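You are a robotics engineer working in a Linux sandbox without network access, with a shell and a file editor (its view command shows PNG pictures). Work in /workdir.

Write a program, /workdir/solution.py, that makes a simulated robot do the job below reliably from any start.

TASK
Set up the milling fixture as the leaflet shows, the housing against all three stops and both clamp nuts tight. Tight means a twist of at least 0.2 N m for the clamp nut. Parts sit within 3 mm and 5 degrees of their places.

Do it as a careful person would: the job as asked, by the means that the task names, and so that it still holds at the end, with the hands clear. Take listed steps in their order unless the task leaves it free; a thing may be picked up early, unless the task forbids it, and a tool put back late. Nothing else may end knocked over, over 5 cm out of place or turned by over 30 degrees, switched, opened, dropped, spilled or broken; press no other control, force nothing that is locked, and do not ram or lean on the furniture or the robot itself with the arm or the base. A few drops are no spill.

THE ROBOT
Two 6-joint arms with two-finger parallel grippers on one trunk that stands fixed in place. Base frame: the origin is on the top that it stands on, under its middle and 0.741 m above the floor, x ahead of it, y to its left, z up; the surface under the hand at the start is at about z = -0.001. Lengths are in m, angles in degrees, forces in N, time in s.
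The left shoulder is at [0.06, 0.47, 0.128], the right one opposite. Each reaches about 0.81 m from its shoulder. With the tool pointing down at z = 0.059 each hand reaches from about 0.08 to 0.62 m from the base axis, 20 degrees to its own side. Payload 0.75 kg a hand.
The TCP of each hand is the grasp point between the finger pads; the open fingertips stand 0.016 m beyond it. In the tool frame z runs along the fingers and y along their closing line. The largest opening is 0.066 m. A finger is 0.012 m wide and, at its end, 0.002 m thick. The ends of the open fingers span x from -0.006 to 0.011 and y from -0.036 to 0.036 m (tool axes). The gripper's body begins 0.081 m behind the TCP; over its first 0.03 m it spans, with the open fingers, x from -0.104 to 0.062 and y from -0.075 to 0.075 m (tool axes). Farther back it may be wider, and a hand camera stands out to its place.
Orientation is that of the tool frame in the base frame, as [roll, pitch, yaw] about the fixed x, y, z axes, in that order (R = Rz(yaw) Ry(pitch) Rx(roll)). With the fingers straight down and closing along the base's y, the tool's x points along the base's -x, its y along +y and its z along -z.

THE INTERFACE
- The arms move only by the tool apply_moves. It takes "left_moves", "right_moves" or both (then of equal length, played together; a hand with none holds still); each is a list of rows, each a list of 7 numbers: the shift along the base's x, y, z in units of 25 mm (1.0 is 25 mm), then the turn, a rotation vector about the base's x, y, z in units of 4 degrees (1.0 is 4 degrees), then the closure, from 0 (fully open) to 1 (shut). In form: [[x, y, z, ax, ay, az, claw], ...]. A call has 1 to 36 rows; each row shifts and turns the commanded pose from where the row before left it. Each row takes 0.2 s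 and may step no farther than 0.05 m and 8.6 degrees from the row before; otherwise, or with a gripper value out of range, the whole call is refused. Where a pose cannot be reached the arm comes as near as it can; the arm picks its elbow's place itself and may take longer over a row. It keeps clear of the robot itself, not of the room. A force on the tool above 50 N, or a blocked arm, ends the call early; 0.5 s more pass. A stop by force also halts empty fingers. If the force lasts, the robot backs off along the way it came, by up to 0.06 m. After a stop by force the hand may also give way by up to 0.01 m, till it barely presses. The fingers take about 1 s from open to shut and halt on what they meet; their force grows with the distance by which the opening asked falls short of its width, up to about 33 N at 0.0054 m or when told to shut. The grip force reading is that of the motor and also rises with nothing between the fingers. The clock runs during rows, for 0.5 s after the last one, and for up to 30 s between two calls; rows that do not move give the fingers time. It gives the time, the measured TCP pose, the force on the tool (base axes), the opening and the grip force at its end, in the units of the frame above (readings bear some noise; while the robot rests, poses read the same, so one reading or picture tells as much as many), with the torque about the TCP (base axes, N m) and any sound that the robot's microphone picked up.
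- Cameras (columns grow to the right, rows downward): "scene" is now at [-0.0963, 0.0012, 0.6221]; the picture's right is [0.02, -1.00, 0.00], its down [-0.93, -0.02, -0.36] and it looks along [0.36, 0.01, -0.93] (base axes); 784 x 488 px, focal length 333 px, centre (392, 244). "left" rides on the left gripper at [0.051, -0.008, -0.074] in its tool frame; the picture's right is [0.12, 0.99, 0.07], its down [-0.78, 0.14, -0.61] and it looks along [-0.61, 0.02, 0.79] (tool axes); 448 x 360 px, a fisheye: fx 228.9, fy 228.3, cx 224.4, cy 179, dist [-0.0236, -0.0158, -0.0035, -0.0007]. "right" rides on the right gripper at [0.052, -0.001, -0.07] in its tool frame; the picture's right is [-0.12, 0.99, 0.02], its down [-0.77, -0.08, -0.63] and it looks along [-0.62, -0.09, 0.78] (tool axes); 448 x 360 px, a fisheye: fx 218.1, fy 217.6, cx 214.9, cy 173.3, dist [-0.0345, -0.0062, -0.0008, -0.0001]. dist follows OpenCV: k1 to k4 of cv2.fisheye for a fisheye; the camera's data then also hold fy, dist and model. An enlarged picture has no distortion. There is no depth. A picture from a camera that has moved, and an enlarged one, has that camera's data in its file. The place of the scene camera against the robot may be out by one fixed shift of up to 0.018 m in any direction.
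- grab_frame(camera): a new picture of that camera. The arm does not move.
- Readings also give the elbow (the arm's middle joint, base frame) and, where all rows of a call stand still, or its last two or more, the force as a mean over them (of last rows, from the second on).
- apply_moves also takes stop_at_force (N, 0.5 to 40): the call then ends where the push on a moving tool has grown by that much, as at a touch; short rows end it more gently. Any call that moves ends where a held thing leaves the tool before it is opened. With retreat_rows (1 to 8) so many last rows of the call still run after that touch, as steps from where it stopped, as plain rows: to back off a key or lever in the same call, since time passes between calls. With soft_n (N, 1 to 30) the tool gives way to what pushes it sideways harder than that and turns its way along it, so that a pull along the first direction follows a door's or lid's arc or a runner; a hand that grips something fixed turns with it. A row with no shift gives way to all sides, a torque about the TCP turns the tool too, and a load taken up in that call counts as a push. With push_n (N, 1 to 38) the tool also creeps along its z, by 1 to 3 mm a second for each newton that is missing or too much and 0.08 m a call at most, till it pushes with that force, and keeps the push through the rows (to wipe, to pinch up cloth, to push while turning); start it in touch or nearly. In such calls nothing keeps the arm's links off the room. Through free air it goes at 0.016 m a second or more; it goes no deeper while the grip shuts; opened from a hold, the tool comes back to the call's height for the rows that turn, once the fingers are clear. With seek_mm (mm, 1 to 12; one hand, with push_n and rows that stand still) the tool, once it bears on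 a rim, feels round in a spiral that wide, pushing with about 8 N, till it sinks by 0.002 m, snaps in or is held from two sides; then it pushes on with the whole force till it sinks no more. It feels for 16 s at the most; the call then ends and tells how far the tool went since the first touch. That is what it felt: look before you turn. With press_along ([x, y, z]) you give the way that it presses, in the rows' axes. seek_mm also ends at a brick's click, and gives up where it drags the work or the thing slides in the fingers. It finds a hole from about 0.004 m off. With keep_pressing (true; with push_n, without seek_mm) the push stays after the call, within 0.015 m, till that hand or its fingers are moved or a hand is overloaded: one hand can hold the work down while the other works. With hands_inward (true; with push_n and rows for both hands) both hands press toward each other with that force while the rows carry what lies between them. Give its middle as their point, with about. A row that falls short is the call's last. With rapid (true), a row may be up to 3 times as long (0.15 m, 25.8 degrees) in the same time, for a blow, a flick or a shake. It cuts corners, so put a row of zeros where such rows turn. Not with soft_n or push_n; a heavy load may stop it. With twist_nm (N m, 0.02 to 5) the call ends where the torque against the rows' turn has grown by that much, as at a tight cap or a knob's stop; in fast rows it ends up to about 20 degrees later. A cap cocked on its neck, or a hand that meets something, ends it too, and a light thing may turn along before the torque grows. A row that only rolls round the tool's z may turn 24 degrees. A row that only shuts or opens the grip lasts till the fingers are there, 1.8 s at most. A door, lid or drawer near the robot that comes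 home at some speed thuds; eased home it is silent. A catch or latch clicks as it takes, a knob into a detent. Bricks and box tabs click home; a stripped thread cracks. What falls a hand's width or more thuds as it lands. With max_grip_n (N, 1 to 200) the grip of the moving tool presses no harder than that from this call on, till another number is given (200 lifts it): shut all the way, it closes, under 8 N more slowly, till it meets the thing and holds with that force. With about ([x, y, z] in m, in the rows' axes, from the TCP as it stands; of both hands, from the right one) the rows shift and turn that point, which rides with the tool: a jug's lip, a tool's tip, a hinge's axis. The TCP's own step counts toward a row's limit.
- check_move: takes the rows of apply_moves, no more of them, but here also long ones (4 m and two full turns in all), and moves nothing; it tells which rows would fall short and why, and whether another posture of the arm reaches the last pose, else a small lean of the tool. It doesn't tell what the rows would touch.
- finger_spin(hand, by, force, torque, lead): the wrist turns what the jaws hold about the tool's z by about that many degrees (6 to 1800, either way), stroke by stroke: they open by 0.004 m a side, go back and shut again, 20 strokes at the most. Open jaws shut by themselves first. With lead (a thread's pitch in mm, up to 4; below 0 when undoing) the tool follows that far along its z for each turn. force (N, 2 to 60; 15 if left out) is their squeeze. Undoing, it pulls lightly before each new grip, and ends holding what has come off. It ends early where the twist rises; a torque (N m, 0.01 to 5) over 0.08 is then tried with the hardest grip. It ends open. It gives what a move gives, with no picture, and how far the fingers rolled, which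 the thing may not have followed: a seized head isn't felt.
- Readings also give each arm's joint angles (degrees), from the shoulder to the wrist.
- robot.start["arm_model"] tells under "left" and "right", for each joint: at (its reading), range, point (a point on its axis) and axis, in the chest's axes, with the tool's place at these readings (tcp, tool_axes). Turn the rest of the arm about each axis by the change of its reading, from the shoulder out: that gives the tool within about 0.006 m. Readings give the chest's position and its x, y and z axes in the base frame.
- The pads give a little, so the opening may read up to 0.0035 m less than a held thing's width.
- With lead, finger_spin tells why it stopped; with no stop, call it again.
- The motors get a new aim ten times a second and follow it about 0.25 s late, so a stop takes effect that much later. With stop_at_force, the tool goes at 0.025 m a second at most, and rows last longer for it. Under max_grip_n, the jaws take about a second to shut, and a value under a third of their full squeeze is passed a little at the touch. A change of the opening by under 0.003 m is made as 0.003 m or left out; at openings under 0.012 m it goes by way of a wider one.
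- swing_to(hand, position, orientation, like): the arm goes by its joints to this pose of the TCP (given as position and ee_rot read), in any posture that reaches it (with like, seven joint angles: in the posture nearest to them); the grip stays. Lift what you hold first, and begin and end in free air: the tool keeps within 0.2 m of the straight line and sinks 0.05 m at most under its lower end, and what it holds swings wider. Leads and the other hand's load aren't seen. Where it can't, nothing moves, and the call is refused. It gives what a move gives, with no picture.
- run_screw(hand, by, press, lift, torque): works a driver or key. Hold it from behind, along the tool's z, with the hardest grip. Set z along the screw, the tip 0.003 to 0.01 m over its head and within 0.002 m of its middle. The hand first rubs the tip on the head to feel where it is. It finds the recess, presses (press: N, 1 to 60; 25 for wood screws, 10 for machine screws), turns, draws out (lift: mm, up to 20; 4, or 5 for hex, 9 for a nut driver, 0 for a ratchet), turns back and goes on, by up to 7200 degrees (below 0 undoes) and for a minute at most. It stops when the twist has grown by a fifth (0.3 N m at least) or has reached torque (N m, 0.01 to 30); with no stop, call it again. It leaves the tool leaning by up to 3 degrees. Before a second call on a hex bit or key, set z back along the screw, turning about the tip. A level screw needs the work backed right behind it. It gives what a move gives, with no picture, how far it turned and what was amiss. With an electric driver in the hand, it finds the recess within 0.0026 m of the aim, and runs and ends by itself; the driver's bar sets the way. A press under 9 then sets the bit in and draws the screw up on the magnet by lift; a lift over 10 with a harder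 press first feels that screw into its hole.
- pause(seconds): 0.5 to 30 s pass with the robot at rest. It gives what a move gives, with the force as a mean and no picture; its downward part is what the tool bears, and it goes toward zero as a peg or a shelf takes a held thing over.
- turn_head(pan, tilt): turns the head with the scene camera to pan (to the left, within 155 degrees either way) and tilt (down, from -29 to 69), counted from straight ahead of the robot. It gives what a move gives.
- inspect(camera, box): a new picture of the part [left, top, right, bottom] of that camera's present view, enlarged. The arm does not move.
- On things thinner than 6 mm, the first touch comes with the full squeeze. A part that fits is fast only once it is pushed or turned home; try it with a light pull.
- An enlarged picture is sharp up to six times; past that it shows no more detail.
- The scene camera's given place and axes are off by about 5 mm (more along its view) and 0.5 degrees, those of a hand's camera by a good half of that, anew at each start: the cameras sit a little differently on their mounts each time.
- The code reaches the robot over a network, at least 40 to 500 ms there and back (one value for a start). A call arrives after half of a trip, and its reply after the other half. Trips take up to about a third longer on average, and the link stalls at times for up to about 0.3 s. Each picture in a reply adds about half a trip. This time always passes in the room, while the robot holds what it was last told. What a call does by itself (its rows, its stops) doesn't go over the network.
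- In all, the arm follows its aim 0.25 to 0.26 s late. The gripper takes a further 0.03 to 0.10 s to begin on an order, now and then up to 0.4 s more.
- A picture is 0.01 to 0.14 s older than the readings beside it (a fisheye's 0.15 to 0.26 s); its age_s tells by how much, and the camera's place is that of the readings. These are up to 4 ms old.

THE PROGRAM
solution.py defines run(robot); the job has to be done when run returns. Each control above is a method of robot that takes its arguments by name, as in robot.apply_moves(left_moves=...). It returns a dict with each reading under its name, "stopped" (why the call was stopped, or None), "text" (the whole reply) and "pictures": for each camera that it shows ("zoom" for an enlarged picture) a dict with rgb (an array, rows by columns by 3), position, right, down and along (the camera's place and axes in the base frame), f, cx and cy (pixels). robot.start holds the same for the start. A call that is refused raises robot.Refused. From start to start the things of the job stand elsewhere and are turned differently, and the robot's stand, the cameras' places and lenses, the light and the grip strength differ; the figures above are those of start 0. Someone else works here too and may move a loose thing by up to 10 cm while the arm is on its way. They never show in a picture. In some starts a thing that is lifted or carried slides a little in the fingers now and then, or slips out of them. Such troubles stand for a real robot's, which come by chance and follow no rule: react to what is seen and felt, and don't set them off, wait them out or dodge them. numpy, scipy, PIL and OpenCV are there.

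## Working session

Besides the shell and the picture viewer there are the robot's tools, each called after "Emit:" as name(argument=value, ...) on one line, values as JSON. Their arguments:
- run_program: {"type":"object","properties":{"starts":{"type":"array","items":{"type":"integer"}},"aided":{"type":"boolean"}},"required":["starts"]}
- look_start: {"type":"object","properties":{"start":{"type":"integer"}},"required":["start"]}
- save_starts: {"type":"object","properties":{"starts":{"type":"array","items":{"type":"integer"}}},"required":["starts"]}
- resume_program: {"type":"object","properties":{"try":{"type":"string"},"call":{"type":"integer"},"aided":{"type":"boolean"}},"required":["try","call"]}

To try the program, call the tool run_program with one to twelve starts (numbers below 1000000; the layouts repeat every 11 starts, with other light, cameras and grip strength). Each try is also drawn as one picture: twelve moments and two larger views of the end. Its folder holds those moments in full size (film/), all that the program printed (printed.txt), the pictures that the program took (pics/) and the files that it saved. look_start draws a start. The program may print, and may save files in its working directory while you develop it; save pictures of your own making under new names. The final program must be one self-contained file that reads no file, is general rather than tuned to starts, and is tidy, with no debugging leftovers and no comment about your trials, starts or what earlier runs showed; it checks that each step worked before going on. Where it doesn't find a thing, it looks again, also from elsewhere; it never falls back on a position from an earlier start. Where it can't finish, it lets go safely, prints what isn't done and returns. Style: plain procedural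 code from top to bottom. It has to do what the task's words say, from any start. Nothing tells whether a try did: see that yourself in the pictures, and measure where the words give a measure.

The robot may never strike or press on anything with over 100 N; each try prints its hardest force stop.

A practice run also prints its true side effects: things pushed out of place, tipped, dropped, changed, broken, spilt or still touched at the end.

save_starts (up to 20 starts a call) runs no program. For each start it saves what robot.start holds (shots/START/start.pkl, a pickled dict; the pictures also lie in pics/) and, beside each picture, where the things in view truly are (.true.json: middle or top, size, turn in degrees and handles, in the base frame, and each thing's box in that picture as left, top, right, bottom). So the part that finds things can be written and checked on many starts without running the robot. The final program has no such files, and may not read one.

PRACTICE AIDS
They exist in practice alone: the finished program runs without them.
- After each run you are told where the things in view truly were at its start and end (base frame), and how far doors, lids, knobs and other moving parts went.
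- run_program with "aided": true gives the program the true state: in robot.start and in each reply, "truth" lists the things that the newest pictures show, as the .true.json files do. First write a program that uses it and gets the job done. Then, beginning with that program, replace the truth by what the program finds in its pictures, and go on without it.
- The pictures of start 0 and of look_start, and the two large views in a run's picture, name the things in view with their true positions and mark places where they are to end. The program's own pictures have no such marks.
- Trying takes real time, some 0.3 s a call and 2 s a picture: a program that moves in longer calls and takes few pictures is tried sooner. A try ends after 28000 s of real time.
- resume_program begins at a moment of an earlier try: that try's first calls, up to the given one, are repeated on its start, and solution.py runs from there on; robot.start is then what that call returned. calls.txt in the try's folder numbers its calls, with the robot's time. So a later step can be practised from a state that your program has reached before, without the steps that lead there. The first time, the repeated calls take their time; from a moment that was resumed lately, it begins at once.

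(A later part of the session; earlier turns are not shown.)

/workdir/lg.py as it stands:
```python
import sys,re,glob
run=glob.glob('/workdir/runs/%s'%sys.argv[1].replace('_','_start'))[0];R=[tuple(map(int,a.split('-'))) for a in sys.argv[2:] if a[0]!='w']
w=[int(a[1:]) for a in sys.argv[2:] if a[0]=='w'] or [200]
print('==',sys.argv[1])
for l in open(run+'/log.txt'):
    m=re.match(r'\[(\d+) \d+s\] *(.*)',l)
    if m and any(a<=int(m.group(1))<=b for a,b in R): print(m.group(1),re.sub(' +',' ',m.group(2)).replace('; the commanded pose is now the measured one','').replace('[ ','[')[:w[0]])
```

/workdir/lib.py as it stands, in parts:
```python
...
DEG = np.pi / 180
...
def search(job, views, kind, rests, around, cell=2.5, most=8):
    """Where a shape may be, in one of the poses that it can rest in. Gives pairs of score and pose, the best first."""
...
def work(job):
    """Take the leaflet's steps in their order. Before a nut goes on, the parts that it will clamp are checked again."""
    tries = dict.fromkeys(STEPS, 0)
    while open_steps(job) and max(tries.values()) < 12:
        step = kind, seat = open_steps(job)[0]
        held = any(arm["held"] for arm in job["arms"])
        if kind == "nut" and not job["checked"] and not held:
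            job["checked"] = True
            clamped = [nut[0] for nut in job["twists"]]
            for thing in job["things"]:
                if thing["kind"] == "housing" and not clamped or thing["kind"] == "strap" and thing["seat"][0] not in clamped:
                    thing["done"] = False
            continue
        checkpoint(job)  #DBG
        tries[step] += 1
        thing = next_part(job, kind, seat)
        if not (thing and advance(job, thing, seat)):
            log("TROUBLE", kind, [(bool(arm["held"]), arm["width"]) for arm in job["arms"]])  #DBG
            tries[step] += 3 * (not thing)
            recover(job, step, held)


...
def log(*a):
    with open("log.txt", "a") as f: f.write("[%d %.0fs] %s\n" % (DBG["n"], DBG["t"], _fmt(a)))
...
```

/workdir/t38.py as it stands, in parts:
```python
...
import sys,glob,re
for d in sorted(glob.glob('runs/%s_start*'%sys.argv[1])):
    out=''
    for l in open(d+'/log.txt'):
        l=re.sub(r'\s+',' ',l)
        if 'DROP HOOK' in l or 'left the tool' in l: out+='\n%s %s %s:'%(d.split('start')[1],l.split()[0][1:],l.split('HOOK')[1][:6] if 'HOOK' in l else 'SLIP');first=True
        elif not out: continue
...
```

```bash
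cd /workdir && cat > t39.py <<'E'
# where did the dropped part land; first survey's candidates
from t31 import *
import re
ims=[]
for d in sorted(glob.glob('runs/%s_start*'%sys.argv[1])):
    L=[re.sub(r'\s+',' ',l) for l in open(d+'/log.txt')]
    for i,l in enumerate(L):
        if 'DROP HOOK' not in l or 'housing' in l: continue
        n=int(l.split()[0][1:]);out=[];kind=l.split('HOOK ')[1].strip()
        for m in L[i+1:]:
            if 'checkpoint' in m: break
            g=re.search(r'survey '+kind+r' ([\d.]+) \[(.*?)\].*up \[.* (\S+?) ?\] \w+ TRUE\[(.*?)\] tilt (\d+)',m)
            if g: out.append('%s:%s'%(g.group(1)[1:],'F' if norm(np.array(g.group(4).split(),float))>25 else 'd%.0f,z%.0f,t%s/%.0f'%(norm(np.array(g.group(4).split(),float)[:2]),float(g.group(4).split()[2]),g.group(5),np.arccos(float(g.group(3)))/DEG)))
        print(d.split('start')[1],n,kind[:5],*out[:5])
E
python3 t39.py 030
```

```text
10 91 rest  .46:d3,z-0,t90/90 .28:F
10 372 rest  .59:d4,z-0,t0/0 .41:d4,z-0,t90/90 .39:d4,z-2,t90/57 .36:d2,z-0,t90/90 .33:d8,z-0,t90/90
10 428 stop  .73:d8,z13,t0/0 .33:d21,z-1,t0/141
10 538 stop  .74:d7,z13,t0/0 .35:F .30:F .29:d22,z10,t0/90 .29:F
10 725 stop  .36:d4,z-1,t90/90 .34:F .31:F
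4 95 rest  .29:F
4 171 rest  .48:d6,z-1,t180/0 .29:F .28:F .28:d5,z3,t0/90 .30:d6,z1,t0/63
4 645 stop  .59:d17,z17,t91/90
4 778 stop  .42:d3,z-1,t90/90
4 839 stop  .70:d15,z11,t0/0
6 91 rest  .54:F
6 179 rest  .40:d2,z-1,t90/90 .32:F
6 267 rest  .42:d5,z-1,t90/90 .35:F .34:F
6 331 stop  .43:F
6 597 stop  .67:d3,z-1,t0/0 .29:F
6 632 stop  .74:d13,z14,t0/0
6 764 heel  .52:F .49:d13,z13,t0/0 .38:d14,z11,t0/63 .34:F .33:d5,z13,t0/0
6 921 heel  .49:d4,z-1,t0/0 .37:F .33:d13,z13,t0/0 .32:d12,z-1,t0/180 .29:F
6 979 setti .53:d16,z14,t0/0 .38:F .29:F .29:F
6 1171 strap .49:d4,z-0,t0/0 .33:F .33:F .32:F .31:F
6 1237 strap .47:d4,z-0,t180/0 .38:F .33:F .33:F .31:F
6 1362 nut .60:d0,z-1,t0/0 .43:F .29:F
6 1499 nut .51:F .31:F
7 95 rest  .38:d2,z0,t90/90
7 162 rest  .39:F .33:d1,z-1,t90/90 .32:d3,z-1,t90/90 .32:F
7 331 rest  .64:d9,z12,t0/0 .34:F .30:F
7 851 stop  .70:d9,z12,t0/0 .31:F .29:F .28:F .27:F
7 966 stop  .40:d6,z8,t128/90 .30:F .28:F .27:F .27:F
7 1202 stop  .71:d8,z12,t0/0 .28:F
8 94 rest  .34:d2,z-2,t82/90
8 153 rest  .31:d3,z-1,t90/90 .31:F
8 363 stop  .65:d15,z13,t0/0
8 576 stop  .48:d3,z-1,t90/90 .30:F .29:d14,z10,t0/90 .28:d6,z7,t0/63
8 721 stop  .58:d5,z-0,t120/122 .31:d23,z6,t0/63 .29:d19,z-4,t120/0 .29:d15,z10,t0/90 .27:F
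9 90 rest  .55:d4,z1,t90/90
9 153 rest  .62:d8,z13,t0/0 .29:F
9 696 rest  .48:d2,z1,t90/90 .29:F .28:F
9 786 stop  .65:d9,z13,t0/0 .32:F .31:F
9 952 stop  .76:d7,z13,t0/0 .31:F .29:F
9 1314 stop  .44:d2,z-2,t90/63 .32:F .30:F
9 1493 heel  .49:d6,z13,t0/0 .28:F .27:F
9 1659 heel  .50:d3,z1,t90/90 .29:F .28:F
9 1766 setti .60:d12,z13,t0/0 .35:F .28:F
9 1928 strap .64:d3,z1,t180/0 .44:F .43:F .41:F .39:F
```

```bash
cd /workdir && g() { python3 lg.py $1 $2 w190 | grep -v "survey\|checkpoint\|from the head\|settled [0-9]\|refused\|TROUBLE\|travel"; }; g 030_10 92-150; g 030_6 340-385; g 030_8 577-610; g 030_7 180-200
```

```text
== 030_10
101 plan rest pad [216. 239. 23.] up [-1. -0. 0.] -> [-229. -23. -14. 315. 90. 0.] ('left', 27) lean 90 span 27 cost 31.86 [-56. 11. 120. -1. 49. -76.] [-73. 6. 130. -1. 42. -34.]
104 look rest pad 0.64 [-0.09 -0.44 0.03] -0.33 TRUE[3.4 0.4 -0.5] tilt 90/90.0
106 look rest pad 0.67 [0.1 0.12 0.1 ] 0.02 TRUE[3.3 0.3 -0.6] tilt 90/90.0
110 gripped -1.20 [-0.47 0.14 0.17 -0.18 0.01 0.25] [-2.3 1.5 -0.3]
111 held 0.14 [0.4 -0.01 0.01 -0. 0. -0. ] TRUE[6.4 -6.2 -0.4] tilt 90/90.1
116 . held 0.17 0.18 [0. -0.01 0.91 -0. 0. -0. ] swung 0.18 [-0.54 -0.02 0.91 -0. 3.01 -0. ] 
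116 held 0.17 [0. -0.01 0.91 -0. 0. -0. ] TRUE[-0.6 -4.6 -0. ] tilt 90/90.4
126 plan rest pad [216. 238. 24.] up [0. -1. 0.] -> [-190. -84. -14. 270. 90. 0.] ('left', 27) lean 90 span 27 cost 32.33 [-56. 11. 120. -1. 49. -76.] [-89. 12. 123. -1. 44. -5.]
131 . held 0.17 0.17 [-0.01 0. 1.04 -0. -0. 0. ] swung 0.18 [-0.55 0.01 0.99 -0. 3.01 -0. ] 
131 held 0.17 [-0.01 0. 1.04 -0. -0. 0. ] TRUE[-2.9 0.1 -0.1] tilt 90/89.9
149 LOST rest pad [215.91 238.22 23.59]
149 NO PLAN rest pad 0 190 [230.45 239.82 2.17] up [-1. -0. 0.]
== 030_6
348 plan stop pin [328. 210. 32.] up [-1. -0. 0.] -> [-292. -112. -12. 270. 90. 0.] ('left', 27) lean 90 span 42 cost 29.20 [-35. 30. 92. -17. 68. -55.] [-92. 0. 134. -2. 47. -5.]
351 look stop pin 0.72 [0.25 -1.04 0.22] -3.50 TRUE[-1.3 4. -0.6] tilt 90/91.2
353 look stop pin 0.72 [0.13 -0.12 0.08] -1.93 TRUE[-1.5 4.1 -0.6] tilt 90/91.7
356 gripped -0.99 [-0.61 0.66 1.97 -0.16 -0.35 -0.18] [0.2 1.1 2.2]
357 held 0.11 [0.14 0.12 0. 0. 0. 0. ] TRUE[2. -0.3 -0.9] tilt 90/91.8
362 . held 0.27 0.30 [-0.01 -0. -1.54 0. 0. 0. ] swung 0.29 [-2.48 -0.02 1.66 0. 3.04 0. ] 
362 held 0.27 [-0.01 -0. -1.54 0. 0. 0. ] TRUE[-8. -0.2 -2. ] tilt 88/90.2
372 plan stop pin [328. 209. 32.] up [0.2 -1. -0. ] -> [-292. -112. -12. 315. 90. 0.] ('left', 27) lean 90 span 42 cost 29.22 [-35. 30. 92. -17. 68. -55.] [-90. 2. 133. -2. 47. -49.]
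377 . held 0.26 0.28 [-0.01 -0.01 -1.49 -0. 0. 0. ] swung 0.35 [-3.34 -0.01 1.04 0.01 12.04 0. ] 
377 held 0.26 [-0.01 -0.01 -1.49 -0. 0. 0. ] TRUE[-4.8 -4.4 -1.9] tilt 88/89.9
== 030_8
586 plan stop pin [415. 29. 2.] up [-1. 0. 0.] -> [-136. 153. -12. 0. 90. 0.] ('left', 27) lean 90 span 41 cost 23.36 [-54. 53. 57. 11. 65. 111.] [-44. 37. 85. -4. 60. -45.]
589 look stop pin 0.72 [0.47 0.4 0.14] 4.84 TRUE[0.3 3. -0.9] tilt 90/89.4
591 look stop pin 0.76 [0.09 -0.17 -0.05] 1.58 TRUE[0.2 3.2 -0.9] tilt 90/88.8
595 gripped -0.87 [-0.88 0.21 0.45 0.07 -0.15 0.2 ] [-0.6 -1. 2. ]
596 held 0.27 [0.74 -0.03 0.01 -0.01 0. -0. ] TRUE[-1.2 8.7 -0.9] tilt 90/88.7
601 . held 0.29 0.29 [-0. -0. 0.99 -0. -0. -0. ] swung 0.24 [2.59 -0.01 2.5 0.01 -18.01 -0. ] 
601 held 0.29 [-0. -0. 0.99 -0. -0. -0. ] TRUE[-1.8 -2.7 -0.2] tilt 91/90.0
== 030_7
186 plan rest pad [174. -105. 24.] up [-1. -0. 0.] -> [52. 125. -14. 180. 90. 0.] ('right', 26) lean 90 span 24 cost 31.48 [73. 25. 99. 1. 56. -97.] [52. 34. 90. 1. 56. 53.]
189 look rest pad 0.67 [0.09 0.69 -0.03] 1.69 TRUE[0.1 0.7 -1. ] tilt 90/90.0
191 look rest pad 0.65 [0.09 0.05 -0.04] -0.03 TRUE[-0. 0.6 -1. ] tilt 90/90.0
197 gripped -1.19 [0.28 0.49 0.89 0.06 -0.05 0.02] [1.1 0.6 4.3]
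198 held 0.19 [0.01 -0.03 -0. 0. 0. -0. ] TRUE[-0.9 -6.3 -1.1] tilt 90/90.3
```

```bash
cd /workdir && wc -l src/*.py
```

```text
   72 src/a_base.py
  147 src/b_shapes.py
  214 src/c_arm.py
  146 src/d_cam.py
   90 src/dbg.py
  143 src/e_match.py
   98 src/f_world.py
   81 src/g_calib.py
  191 src/h_survey.py
  202 src/i_plan.py
  110 src/j_look.py
  171 src/k_handle.py
   67 src/l_nut.py
  159 src/z_main.py
 1891 total
```

```bash
cd /workdir && cat src/a_base.py src/b_shapes.py
```

```text
"""Set up the milling fixture as the leaflet shows.

Lengths are in mm and angles in degrees; poses are 4x4 matrices in the base frame.
Shapes are given at nominal size; their common scale is measured at each start.
"""
import itertools

import cv2
import numpy as np
from numpy.linalg import inv, norm
from scipy import ndimage
from scipy.optimize import least_squares
from scipy.spatial.transform import Rotation
from scipy.stats import theilslopes

DEG = np.pi / 180
UP = np.array([0.0, 0.0, 1.0])


# ---------------------------------------------------------------- poses

def rot_x(angle):
    c, s = np.cos(angle * DEG), np.sin(angle * DEG)
    return np.array([[1, 0, 0], [0, c, -s], [0, s, c]])


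def rot_y(angle):
    c, s = np.cos(angle * DEG), np.sin(angle * DEG)
    return np.array([[c, 0, s], [0, 1, 0], [-s, 0, c]])


def rot_z(angle):
    c, s = np.cos(angle * DEG), np.sin(angle * DEG)
    return np.array([[c, -s, 0], [s, c, 0], [0, 0, 1]])


def pose(position=(0, 0, 0), rotation=np.eye(3)):
    T = np.eye(4)
    T[:3, :3], T[:3, 3] = rotation, position
    return T


def from_vector(v):
    return pose(v[:3], cv2.Rodrigues(np.asarray(v[3:6], float) * DEG)[0])


def to_vector(T):
    return np.r_[T[:3, 3], Rotation.from_matrix(T[:3, :3]).as_rotvec() / DEG]


def apply(T, points):
    return np.asarray(points, float) @ T[:3, :3].T + T[:3, 3]


def shifted(T, step):
    return pose(T[:3, 3] + step, T[:3, :3])


def unit(v):
    return v / (norm(v, axis=-1, keepdims=True) + 1e-12)


def angle_between(a, b):
    return np.arccos(np.clip(unit(a) @ unit(b), -1, 1)) / DEG


def heading(v):
    return np.arctan2(v[1], v[0]) / DEG


def wrapped(angle):
    return (angle + 180) % 360 - 180
# ---------------------------------------------------------------- shapes

def ring(radius, z, x=0.0, y=0.0):
    turn = np.arange(32) * np.pi / 16
    return np.c_[x + radius * np.cos(turn), y + radius * np.sin(turn), np.full(32, z)]


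def oblong(x0, x1, y0, y1, z):
    return np.array([(x0, y0, z), (x1, y0, z), (x1, y1, z), (x0, y1, z)], float)


def edge_points(a, b, normal, other, spacing):
    """Rows of point, direction and the normals of the two faces that meet along the edge from a to b."""
    count = max(1, round(norm(b - a) / spacing))
    return [np.r_[a + (b - a) * t, unit(b - a), normal, other] for t in (np.arange(count) + .5) / count]


def solid(*outlines, spacing=2.0):
    """A convex body through the given outlines: its faces and points along its edges."""
    outlines = np.array(outlines, float)
    middle = outlines.mean((0, 1))
    ahead = np.roll(outlines, -1, 1)
    sides = unit(np.cross(ahead[1:] - outlines[:-1], outlines[1:] - ahead[:-1]))
    caps = [np.broadcast_to(unit(np.cross(o[1] - o[0], o[2] - o[1])), (1, *o.shape)) for o in outlines[[0, -1]]]
    normals, anchors = np.concatenate([caps[0], sides, caps[1]]), np.concatenate([outlines[:1], outlines])
    normals = normals * np.sign(((anchors - middle) * normals).sum(-1, keepdims=True))
    edges = []
    for i, j in np.ndindex(outlines.shape[:2]):
        edges += edge_points(outlines[i, j], ahead[i, j], normals[i, j], normals[i + 1, j], spacing)
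        if i:
            edges += edge_points(outlines[i - 1, j], outlines[i, j], normals[i, j - 1], normals[i, j], spacing)
    corners = outlines.reshape(-1, 3)
    normals = np.unique(normals.reshape(-1, 3).round(6), axis=0)
    return {"normals": normals, "offsets": (corners @ normals.T).max(0), "edges": np.array(edges),
            "corners": corners, "middle": middle, "radius": norm(corners - middle, axis=1).max()}


def turned(*profile, x=0.0, y=0.0):
    return solid(*[ring(radius, z, x, y) for radius, z in profile])


def cuboid(x0, x1, y0, y1, z0, z1, spacing=2.0):
    return solid(oblong(x0, x1, y0, y1, z0), oblong(x0, x1, y0, y1, z1), spacing=spacing)


def mark(outline, normal=UP):
    """The edge of a bore or a label on a face."""
    return np.array([row for a, b in zip(outline, np.roll(outline, -1, 0)) for row in edge_points(a, b, normal, 0 * UP, 2)])


def shape(solids, marks=(), **facts):
    """A part's solids with the facts about it.

    spots: points and their colours; grips: places along x where it is held across y; grip_height: how low the
    fingertips go; twins: turns after which it looks much the same. For a part that has fallen, tumbles: the turns about
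    y and z at which it lies or leans; waist: the height at which it is held; crosswise: turns to its other grips.
    """
    corners = np.concatenate([s["corners"] for s in solids])
    facts = {"grips": [0], "tumbles": [], "twins": [], "crosswise": [], "round": False, "pegged": False, **facts}
    return dict(facts, solids=solids, edges=np.concatenate([s["edges"] for s in solids] + list(marks)), corners=corners,
                middle=(corners.min(0) + corners.max(0)) / 2, size=norm(np.ptp(corners, axis=0)))


def shank(y=0.0):
    return turned((3.9, -13), (4.87, -12), (4.87, 0), y=y)


def pin(colour, *profile):
    height = profile[-1][1]
    return shape([turned(*profile), shank()], spots=[((0, 0, height - 2), colour)], round=True, pegged=True,
                 grip_height=max(2.7, height - 18), waist=max(6, height - 14), crosswise=[rot_x(90), rot_x(-90)],
                 tumbles=[(90, 0), (180, 0), (62, 0), (118, 0), (140, 0)])


PLATE_HEIGHT, RACK_HEIGHT, SHANK_LENGTH = 22, 20, 13
STUD_TOP, STUD_SHOULDER, NUT_TRAVEL, PITCH = 63, 52.5, 7, 1.25
TIGHT, MOST_TWIST = 0.2, 0.6
HOLE_RADIUS = 5.17
# The plate's frame lies in the middle of its top, x to the right and y away as seen from its front.
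HOLES = np.array([(x, y, 0) for x, y in (
    (-38, 18), (-38, -18), (38, 0), (-34, 38), (34, 38), (-60, -21), (-118, 0), (118, 0),
    (70, -48), (94, -48), (-82, 48), (82, 48), (-82, -48), (0, -48))], float)
# Middle and leeway of brightness, red against green and green against blue, counted from the plate's grey.
COLOURS = {"gold": ((-.3, .23, 1.05), (.5, .22, .57)), "black": ((-.9, 0, 0), (.52, .14, .14)),
           "grey": ((0, 0, 0), (.38, .09, .12)), "white": ((.5, 0, 0), (.6, .08, .1)),
           "red": ((-.45, .92, .13), (.6, .5, .55)), "blue": ((-.43, -.1, -.68), (.45, .25, .38))}
STRAP_SIDE = np.array([(-46, 0, 0), (45, 0, 0), (45, 0, 6), (29, 0, 12), (-46, 0, 12)])
LEAFLET_SIDE = np.array([(0, 0, 0), (0, 190, 0), (0, 150, 265)])
SHAPES = {
    "rest pad": pin("gold", (8, 0), (8, 11.5), (7.6, 12)),
    "stop pin": pin("black", (9.5, 0), (9.5, 21), (9.2, 22.6), (8.5, 24.4), (7.5, 26)),
    "heel post": pin("grey", (8, 0), (8, 41), (7, 42)),
    "housing": shape([cuboid(-50, 50, -28, 28, 0, 30, 3)],
                     [mark(ring(15, 30, -10)), mark(oblong(12, 33, -6, 6, 30)),
                      mark(ring(4.25, 30, 22, 14)[::2]), mark(ring(4.25, 30, 22, -14)[::2])],
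                     spots=[((22.5, 0, 30), "blue")], grip_height=12),
    "setting block": shape([cuboid(-10.8, 10.8, -19.8, -.2, 15.9, 27.8), cuboid(-10.8, 10.8, -19.8, 19.8, 0, 15.9),
                            shank(-12), shank(12)], [mark(oblong(-10, 10, 1, 19, 16))],
                           spots=[((0, -10, 24), "red")], pegged=True, grip_height=4, waist=9, crosswise=[rot_z(90)],
                           tumbles=[(90, 0), (90, 90), (90, 180), (90, 270), (180, 0), (149, 270)]),
    "strap": shape([solid(STRAP_SIDE - [0, 12, 0], STRAP_SIDE + [0, 12, 0], spacing=2.5)],
                   [mark(ring(5.5, 12)[::2]), mark(ring(5.5, 0)[::2], -UP)],
                   spots=[((x, 0, 8), "black") for x in (-36, -18, 18)], grips=[0, -20, 20, -36, 36], grip_height=2.7,
                   twins=[rot_z(180)], waist=6, crosswise=[rot_x(90)], tumbles=[(90, 90), (90, 180), (90, 270)]),
    "nut": shape([turned((14, 5), (14, 14.2), (13.2, 15)), turned((8, 0), (8, 5))], [mark(ring(4.75, 15))],
                 spots=[(spot, "white") for spot in ring(9, 15)[::11]], round=True, grip_height=3.5, twins=[rot_y(180)],
                 waist=9.5, crosswise=[rot_x(90), rot_x(-90)], tumbles=[(90, 0), (180, 0)]),
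    "leaflet": shape([solid(LEAFLET_SIDE - [210, 0, 0], LEAFLET_SIDE + [210, 0, 0], spacing=10)],
                     spots=[((x, 23, 40), "white") for x in (-182, 182)]),
    "plate": shape([cuboid(-140, 140, -70, 70, -PLATE_HEIGHT, 0, 6)]
                   + [turned((5, 0), (5, 51), (4, 53), x=x) for x in (-82, 82)]
                   + [turned((3.9, 53), (3.9, 59.5), (2.7, STUD_TOP), x=x) for x in (-82, 82)],
                   [mark(ring(HOLE_RADIUS, 0, x, y)) for x, y, _ in HOLES] + [mark(oblong(-140, -100, -70, -62, 0))],
                   spots=[((-120, -66, 0), "red")]),
}
# The leaflet's steps in their order: each part and its seat in the plate's frame (x, y, z, turn).
# A nut's seat is where its thread takes; the one next to the side stop comes first, so as not to draw the housing off it.
STEPS = ([("rest pad", (*hole, 0)) for hole in HOLES[:3]] + [("stop pin", (*hole, 0)) for hole in HOLES[3:6]]
         + [("housing", (-.5, .5, 12, 0))] + [("heel post", (*hole, 0)) for hole in HOLES[6:8]]
         + [("setting block", (82, -48, 0, -90)), ("strap", (-82, 0, 42, 0)), ("strap", (82, 0, 42, 180)),
            ("nut", (-82, 0, 61, 0)), ("nut", (82, 0, 61, 0))])

# The mast and the feet of the arms, in the base frame.
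MAST = [turned((50, 0), (50, 45)), turned((32, 45), (32, 110)),
        solid(oblong(-22, 22, -22, 22, 110), oblong(-118, -74, -22, 22, 470), spacing=99)]
ARM_FOOT = [cuboid(-215, 102, -102, 102, -10, 8, 99), cuboid(-170, 0, -55, 55, 8, 80, 99),
            turned((80, 8), (80, 80)), turned((60, 80), (60, 170))]
FLOOR = [cuboid(-60, 60, -60, 60, -20, 0, 99)]

# The gripper in the tool's frame. A finger is given as on the +y side with the jaws shut.
WIDEST = 66
FINGERTIPS = np.array([3.5, 0, 16.2])
PADS = FINGERTIPS - 5 * UP
FINGER_END = (oblong(-1.4, 8.5, 0, 1.55, 16.2), oblong(-15.8, 16.8, 3.95, 19.6, -25))
FINGER_ROOT = (oblong(-19, 20, 4, 23, -25), oblong(-28, 31, 4, 27, -38), oblong(-28, 31, 4, 27, -81))

HAND = [(oblong(*sides, z0), oblong(*sides, z1)) for *sides, z0, z1 in (
    (20, 66, -28, 28, -66, -105), (-28, 28, -75, 75, -81, -105), (-112, 0, -36, 36, -98, -145), (-35, 35, -40, 40, -105, -230))]


def fingers(width, sections):
    return [solid(*(np.array(outlines) + [0, width / 2, 0]) * [1, side, 1], spacing=1.0)
            for outlines in sections for side in (1, -1)]


def scaled(T, scale):
    return pose(T[:3, 3], T[:3, :3] * scale)
```

```bash
cd /workdir && cat src/c_arm.py src/d_cam.py
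```

```text
# ---------------------------------------------------------------- the arms

# Joints: waist, shoulder from the vertical, elbow from straight, forearm roll, wrist pitch, wrist roll.
JOINT_LOW = np.array([-150, -80, 22, -100, 14, -170])
JOINT_HIGH = np.array([150, 78, 160, 100, 120, 170])
ELBOW_BACK = np.array([-78, 0, 300])
# Spread of an arm's errors: joint zeros, joint flex per N m, place of its foot, seat of its camera.
ERROR_SPREAD = np.array([3, 2, 2, 4, 3, 3, 0, .08, .15, .3, .4, 0,
                         3, 3, 3, .3, .3, .1, 3.5, 3, 4.5, .35, .35, .35])


def forward(arm, q):
    waist = rot_z(q[0])
    forearm = waist @ rot_y(q[1] + q[2])
    tool = forearm @ rot_z(q[3]) @ rot_y(q[4]) @ rot_z(q[5])
    links = np.column_stack([(waist @ rot_y(q[1]))[:, 2], forearm[:, 2], tool[:, 2]])
    return pose(arm["shoulder"] + links @ arm["links"], tool)


def inverse(arm, T):
    upper, fore, hand = arm["links"]
    wrist = T[:3, 3] - hand * T[:3, 2] - arm["shoulder"]
    elbow = np.arccos(np.clip((wrist @ wrist - upper ** 2 - fore ** 2) / (2 * upper * fore), -1, 1))
    lean = np.arctan2(norm(wrist[:2]), wrist[2]) - np.arctan2(fore * np.sin(elbow), upper + fore * np.cos(elbow))
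    M = (rot_z(heading(wrist)) @ rot_y((lean + elbow) / DEG)).T @ T[:3, :3]
    return np.array([heading(wrist) * DEG, lean, elbow, np.arctan2(M[1, 2], M[0, 2]),
                     np.arccos(np.clip(M[2, 2], -1, 1)), np.arctan2(M[2, 1], -M[2, 0])]) / DEG


def weight_torques(q):
    """Rough torque of the arm's own weight on each joint, in N m."""
    forearm = rot_y(q[1] + q[2])
    rolled = forearm @ rot_z(q[3])
    hand = (rolled @ rot_y(q[4]))[:, 2]
    wrist = 0.8 * np.array([-hand[1], hand[0], 0])
    elbow = wrist[1] + 4.0 * forearm[0, 2]
    return np.array([0, elbow + 6.5 * np.sin(q[1] * DEG), elbow, wrist @ forearm[:, 2], wrist @ rolled[:, 1], 0])


def true_pose(arm, q, errors):
    return from_vector(errors[12:18]) @ forward(arm, q + errors[:6] + errors[6:12] * weight_torques(q))


def joints_for(arm, T):
    """The joint readings at which the tool truly stands at T."""
    errors = arm["errors"]
    q = inverse(arm, inv(from_vector(errors[12:18])) @ T) - errors[:6]
    q[5] = wrapped(q[5])
    return q - errors[6:12] * weight_torques(q)


def leeway(arm, T):
    """Roughly the degrees by which the arm at T stays within its joints' range and its elbow off the wall."""
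    q = joints_for(arm, T)
    waist, shoulder = (q + arm["errors"][:6])[:2]
    elbow = arm["shoulder"] + rot_z(waist) @ rot_y(shoulder) @ ELBOW_BACK
    return min((q - JOINT_LOW).min(), (JOINT_HIGH - q).min(), (apply(inv(arm["wall"]), elbow)[1] - 10) / 5)


def tool_pose(arm):
    return true_pose(arm, arm["joints"], arm["errors"])


def camera_seat(arm):
    return from_vector(arm["errors"][18:]) @ arm["mount"]


def read_pose(reading, side):
    turn = Rotation.from_euler("xyz", reading[side + "_ee_rot"], degrees=True).as_matrix()
    return pose(np.array(reading[side + "_position"]) * 1000, turn)


def given_camera(picture):
    return pose(np.array(picture["position"]) * 1000, Rotation.from_matrix(
        np.column_stack([picture["right"], picture["down"], picture["along"]])).as_matrix())


def make_arm(robot, side):
    start = robot.start
    model = start["arm_model"][side]
    points = np.array([model["point"][1], model["point"][3], model["point"][5], model["tcp"]]) * 1000
    arm = {"robot": robot, "side": side, "shoulder": points[0] + np.array(start["chest position"]) * 1000,
           "links": norm(np.diff(points, axis=0), axis=1), "errors": np.zeros(24), "claw": 0.0,
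           "wall": pose((0, -590, 0)), "offset": np.zeros(6), "lens": start["pictures"][side],
           "sights": [], "fingertips seen": [], "held": None,
           "mount": inv(read_pose(start, side)) @ given_camera(start["pictures"][side])}
    take_reading(arm, start)
    arm["command"] = forward(arm, arm["joints"] - sag(arm["joints"]))
    return arm


def take_reading(arm, reply):
    side = arm["side"]
    arm["reply"] = reply
    arm["joints"] = inverse(arm, read_pose(reply, side))
    arm["width"] = reply[side + "_grip_width"] * 1000
    arm["force"] = np.array(reply[side + "_ft_force"])


def dead_band(q):
    """How far each joint's command may lead it before friction lets it move."""
    return np.array([.3, .15, .45, .1, .1, .2]) + np.array([0, .075, 0, 0, 0, 0]) * np.abs(weight_torques(q))


def sag(q):
    return np.array([0, .15, .12, .45, 1.15, 0]) * weight_torques(q)


def strain(arm):
    """How far each joint's command leads it against friction and whatever the hand touches."""
    return inverse(arm, arm["command"]) - arm["joints"] + sag(arm["joints"]) - arm["offset"]


def rows_for(arm, commands):
    rows = []
    for last, T in zip([arm["command"], *commands], commands):
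        turn = to_vector(pose(rotation=T[:3, :3] @ last[:3, :3].T))[3:]
        rows.append([float(v) for v in (*(T - last)[:3, 3] / 25, *turn / 4, arm["claw"])])
    return rows


def play(arm, commands, touching=False, **options):
    """Send commanded poses as rows. Tells whether all of them ran."""
    for first in range(0, len(commands), 36):
        rows = rows_for(arm, commands[first:first + 36])
        try:
            reply = arm["robot"].apply_moves(**{arm["side"] + "_moves": rows}, **options)
        except arm["robot"].Refused:
            log("STOP refused")  #DBG
            return False
        arm["command"] = commands[first + len(rows) - 1]
        take_reading(arm, reply)
        if "heard" in reply["text"]: log("HEARD", reply["text"].split("heard")[1][:60])  #DBG
        if reply["stopped"] or "out of reach" in reply["text"]:
            log("STOP", arm["side"], reply["stopped"] or reply["text"].split("out of reach")[1][:150], arm["force"])  #DBG
            arm["command"] = read_pose(reply, arm["side"])
            return False
    if not touching:
        band = dead_band(arm["joints"])
        arm["offset"] += strain(arm) - np.clip(strain(arm), -band, band)
        if np.abs(arm["offset"]).max() > 3:
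            log("RESYNC", arm["offset"])  #DBG
            arm["command"], arm["offset"] = forward(arm, inverse(arm, arm["command"]) - arm["offset"]), np.zeros(6)
    return True


def route(arm, start, goal, stride):
    """Poses from start to goal that go round the shoulder and keep the wrist within its range."""
    q0, q1 = inverse(arm, start), inverse(arm, goal)
    ends = [T[:3, 3] - arm["shoulder"] for T in (start, goal)]
    c0, c1 = (np.array([norm(p[:2]), heading(p), p[2]]) for p in ends)
    for count in itertools.count(max(1, int(norm(ends[1] - ends[0]) / stride))):
        poses = [start]
        for t in np.arange(1, count + 1) / count:
            reach, azimuth, height = c0 + (c1 - c0) * t
            poses.append(pose(arm["shoulder"] + rot_z(azimuth) @ [reach, 0, height],
                              forward(arm, q0 + (q1 - q0) * t)[:3, :3]))
        steps = np.array([to_vector(inv(a) @ b) for a, b in zip(poses, poses[1:])])
        if norm(steps[:, :3], axis=1).max() <= stride and norm(steps[:, 3:], axis=1).max() <= 8.4:
            return poses[1:]


def move(arm, goals, stride=45, rest=0, **options):
    """Go through true tool poses, allowing for the sag and the friction of the joints, then rest for some rows."""
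    q, command, slack, commands = arm["joints"], arm["command"], np.zeros(6), []
    for goal in goals:
        target = joints_for(arm, goal)
        slack = np.where(np.abs(target - q) > 0.05, np.sign(target - q) * dead_band(target), slack)
        end = forward(arm, target + arm["offset"] + slack - sag(target))
        commands += route(arm, command, end, stride)
        q, command = target, end
    return play(arm, commands + [command] * rest, **options)


def settle(arm, goal, tolerance, point=FINGERTIPS, sunk=99):
    """Correct till a point of the tool is where the goal has it, within a tolerance sideways and one in height.

    It also ends when the point has sunk by the given depth under its goal.
    """
    for attempt in range(10):
        here = tool_pose(arm)
        miss = apply(goal, point) - apply(here, point)
        aside = miss + miss[2] * (apply(dipped(arm, here, 1), point) - apply(here, point))
        high = abs(miss[2]) / tolerance[1]
        if max(norm(aside[:2]) / tolerance[0], high) < 1 + attempt / 12 or miss[2] > sunk:
            trace("settled", attempt, aside[:2], miss[2], "tilt", to_vector(inv(here) @ goal)[3:])  #DBG
            return True
        turn = to_vector(inv(here) @ goal)[3:]
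        turn = from_vector(np.r_[point, turn - np.clip(turn, -.5, .5)]) @ pose(-point)
        step = np.clip(.8 * (miss if high > .5 else aside), -8, 8)
        if attempt == 9 or arm["force"][2] > 12 and step[2] <= 0 or not move(arm, [shifted(here @ turn, step)]):
            log("not settled", attempt, miss, arm["force"])  #DBG
            return False


def dipped(arm, T, depth):
    """The pose lowered by the shoulder alone, so that the other joints stay where friction holds them."""
    q = joints_for(arm, T)
    q[1] += depth / norm((T[:3, 3] - arm["shoulder"])[:2]) / DEG
    return true_pose(arm, q, arm["errors"])


def set_opening(arm, width):
    arm["claw"] = float(np.clip(1 - width / WIDEST, 0, 1))
    return play(arm, [arm["command"]], touching=True)


def pointing_down(position, yaw=0):
    return pose(position, rot_z(yaw) @ rot_y(180))


def parking_pose(arm):
    """High on the arm's own side, out of the scene camera's way."""
    return pointing_down([270, 0.85 * arm["shoulder"][1], 270])
# ---------------------------------------------------------------- pictures

def project(view, points):
    """Pixels of base-frame points in a view."""
    X = apply(inv(view["pose"]), points)
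    return X[..., :2] / np.maximum(X[..., 2:], 1e-3) * view["f"] + [view["cx"] - .5, view["cy"] - .5]


def rays(view, pixels):
    xy = (np.asarray(pixels, float) - [view["cx"] - .5, view["cy"] - .5]) / view["f"]
    return np.concatenate([xy, np.ones_like(xy[..., :1])], -1) @ view["pose"][:3, :3].T


def sample(image, pixels):
    pixels = np.clip(pixels, -9, 9999).astype(np.float32)
    return cv2.remap(image, pixels[..., 0], pixels[..., 1], cv2.INTER_LINEAR, borderMode=cv2.BORDER_REPLICATE)


def in_picture(view, pixels, margin=2):
    return ((pixels >= margin) & (pixels <= np.array(view["rgb"].shape[1::-1]) - 1 - margin)).all(-1)


def enlarge(robot, camera, lens, points):
    """An enlarged picture that holds the given points of the camera's own frame."""
    radius = norm(points[:, :2], axis=1, keepdims=True) + 1e-9
    angle = np.minimum(np.arctan2(radius, points[:, 2:]), 1.4)
    if "dist" in lens:
        spread = angle * (1 + sum(k * angle ** (2 * i + 2) for i, k in enumerate(lens["dist"])))
    else:
        spread = np.tan(angle)
    pixels = points[:, :2] / radius * spread * lens["f"] + [lens["cx"], lens["cy"]]
    size = np.array(lens["rgb"].shape[1::-1])
    low = np.clip(pixels.min(0), 0, size - 24)
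    high = np.clip(pixels.max(0) + 1, low + 24, size)
    view = dict(robot.inspect(camera=camera, box=[int(v) for v in (*low, *high)])["pictures"]["zoom"])
    view["tone"] = np.log(view["rgb"].astype(np.float32) + 20)
    return view


def hand_view(arm, points):
    camera = tool_pose(arm) @ camera_seat(arm)
    view = enlarge(arm["robot"], arm["side"], arm["lens"], apply(inv(camera), points))
    arm["joints"] = inverse(arm, given_camera(view) @ inv(arm["mount"]))
    view["pose"] = tool_pose(arm) @ camera_seat(arm)
    view.update(tool=tool_pose(arm), width=arm["width"], read=read_pose(arm["reply"], arm["side"]))  #DBG
    keep_view(view, arm)  #DBG
    return view


def scene_view(job, points):
    view = enlarge(job["robot"], "scene", job["lens"], apply(inv(job["camera"]), points))
    view["pose"] = job["camera"]
    keep_view(view, None)  #DBG
    return view


def box_corners(low, high):
    return np.array(list(itertools.product(*zip(low, high))), float)


# ---------------------------------------------------------------- the plate's holes as a measuring mark

def dark_spots(view, plate, reach):
    """Hole-sized dark spots in the plane of the plate's top, in the plate's frame."""
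    u, v = np.meshgrid(np.arange(-reach[0], reach[0]), np.arange(-reach[1], reach[1]))
    pixels = project(view, apply(plate, np.dstack([u, v, 0 * u])))
    flat = cv2.GaussianBlur(sample(view["tone"].mean(2), pixels), (0, 0), .8)
    around = np.sort([np.roll(flat, np.round(rot_z(a)[:2, 0] * 9).astype(int), (0, 1)) for a in range(0, 360, 30)], 0)
    score = cv2.GaussianBlur(around[:3].mean(0) - cv2.GaussianBlur(flat, (0, 0), 2), (0, 0), 1.2)
    peaks = (score == ndimage.maximum_filter(score, 9)) & (score > .08) & in_picture(view, pixels)
    return (u[peaks] + 1j * v[peaks])[np.argsort(-score[peaks])[:40]]


def match_holes(view, plate, reach, turn):
    """Pair dark spots with the hole pattern, turned by no more than the given angle. Gives holes and pixels."""
    spots, holes = dark_spots(view, plate, reach), HOLES[:, 0] + 1j * HOLES[:, 1]
    first, second = np.nonzero(~np.eye(len(spots), dtype=bool))
    best = 0, np.zeros((0, 3)), np.zeros((0, 2))
    for a, b in itertools.combinations(holes, 2):
        factor = (spots[first] - spots[second]) / (a - b)
        fits = (np.abs(np.log(np.abs(factor))) < .2) & (np.abs(np.angle(factor)) <= turn * DEG)
        if abs(a - b) < 60 or not fits.any():
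            continue
        gaps = np.abs((factor[fits, None] * (holes - a) + spots[first[fits], None])[:, :, None] - spots)
        votes = np.exp(-(gaps.min(2) / 4) ** 2).sum(1)
        if votes.max() > best[0]:
            gaps = gaps[votes.argmax()]
            seen = spots[gaps.argmin(1)[gaps.min(1) < 6]]
            pixels = project(view, apply(plate, np.c_[seen.real, seen.imag, 0 * seen.real]))
            best = votes.max(), HOLES[gaps.min(1) < 6], pixels
    return best[1:]


def hole_rims(view, plate, window):
    """Fit a circle to each open hole's rim. Gives the holes and the pixels of their middles."""
    grey = view["rgb"].astype(np.float32).mean(2)
    out = np.array([rot_z(a)[:, 0] for a in np.arange(32) * 11.25])
    radii = np.arange(HOLE_RADIUS - window, HOLE_RADIUS + window, .1)
    basis = np.c_[out[:, :2], np.ones(32)]
    holes, middles = [], []
    for hole in HOLES:
        pixels = project(view, apply(plate, hole + out[:, None] * radii[:, None]))
        if not in_picture(view, pixels).all():
            continue
        steepest = ndimage.gaussian_filter1d(sample(grey, pixels), 3, order=1, mode="nearest").argmax(1)
        weights = usable = (steepest > 0) * (steepest < len(radii) - 1) * 1.0
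        for _ in range(5):
            circle = np.linalg.lstsq(basis * weights[:, None], radii[steepest] * weights, rcond=None)[0]
            off = basis @ circle - radii[steepest]
            weights = usable / (1 + (off / .3) ** 2)
        if (np.abs(off) < .6).sum() >= 23 and abs(circle[2] - HOLE_RADIUS) < .7:
            holes.append(hole)
            middles.append(hole + [circle[0], circle[1], 0])
    return np.reshape(holes, (-1, 3)), project(view, apply(plate, np.reshape(middles, (-1, 3))))


def fit_points(view, guess, points, pixels, spread):
    """The pose near the guess that shows the points at the pixels, its covariance and the misfit in pixels."""
    def misfit(x):
        return np.r_[(project(view, apply(guess @ from_vector(x), points)) - pixels).ravel() / .2, x / spread]
    fit = least_squares(misfit, np.zeros(6), loss="soft_l1", f_scale=3)
    return guess @ from_vector(fit.x), inv(fit.jac.T @ fit.jac), np.median(np.abs(fit.fun[:-6])) * .2


def sight_plate(view, plate, scale, reach=(220, 150), turn=20):
    """The camera's pose in the frame of the nominal-size plate, with its covariance; None if it isn't seen."""
    view = dict(view, pose=resized(inv(plate) @ view["pose"], 1 / scale))
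    loose = np.array([300, 300, 100, 8, 8, 200])
    holes, pixels = match_holes(view, pose(), reach, turn)
    if len(holes) < 6:
        return None
    sight = rays(view, pixels)
    flat = view["pose"][:2, 3] - sight[:, :2] * view["pose"][2, 3] / sight[:, 2:]
    factor, middle = np.polyfit(holes[:, :2] @ [1, 1j], flat @ [1, 1j], 1)
    found = pose([middle.real, middle.imag, 0], rot_z(np.angle(factor) / DEG))
    for window in (3, 2):
        found = fit_points(view, found, holes, pixels, loose)[0]
        holes, pixels = hole_rims(view, found, window)
        if len(holes) < 6:
            return None
    found, covariance, misfit = fit_points(view, found, holes, pixels, loose)
    return (inv(found) @ view["pose"], covariance) if misfit < .3 else None


def resized(T, factor):
    return pose(T[:3, 3] * factor, T[:3, :3])
```

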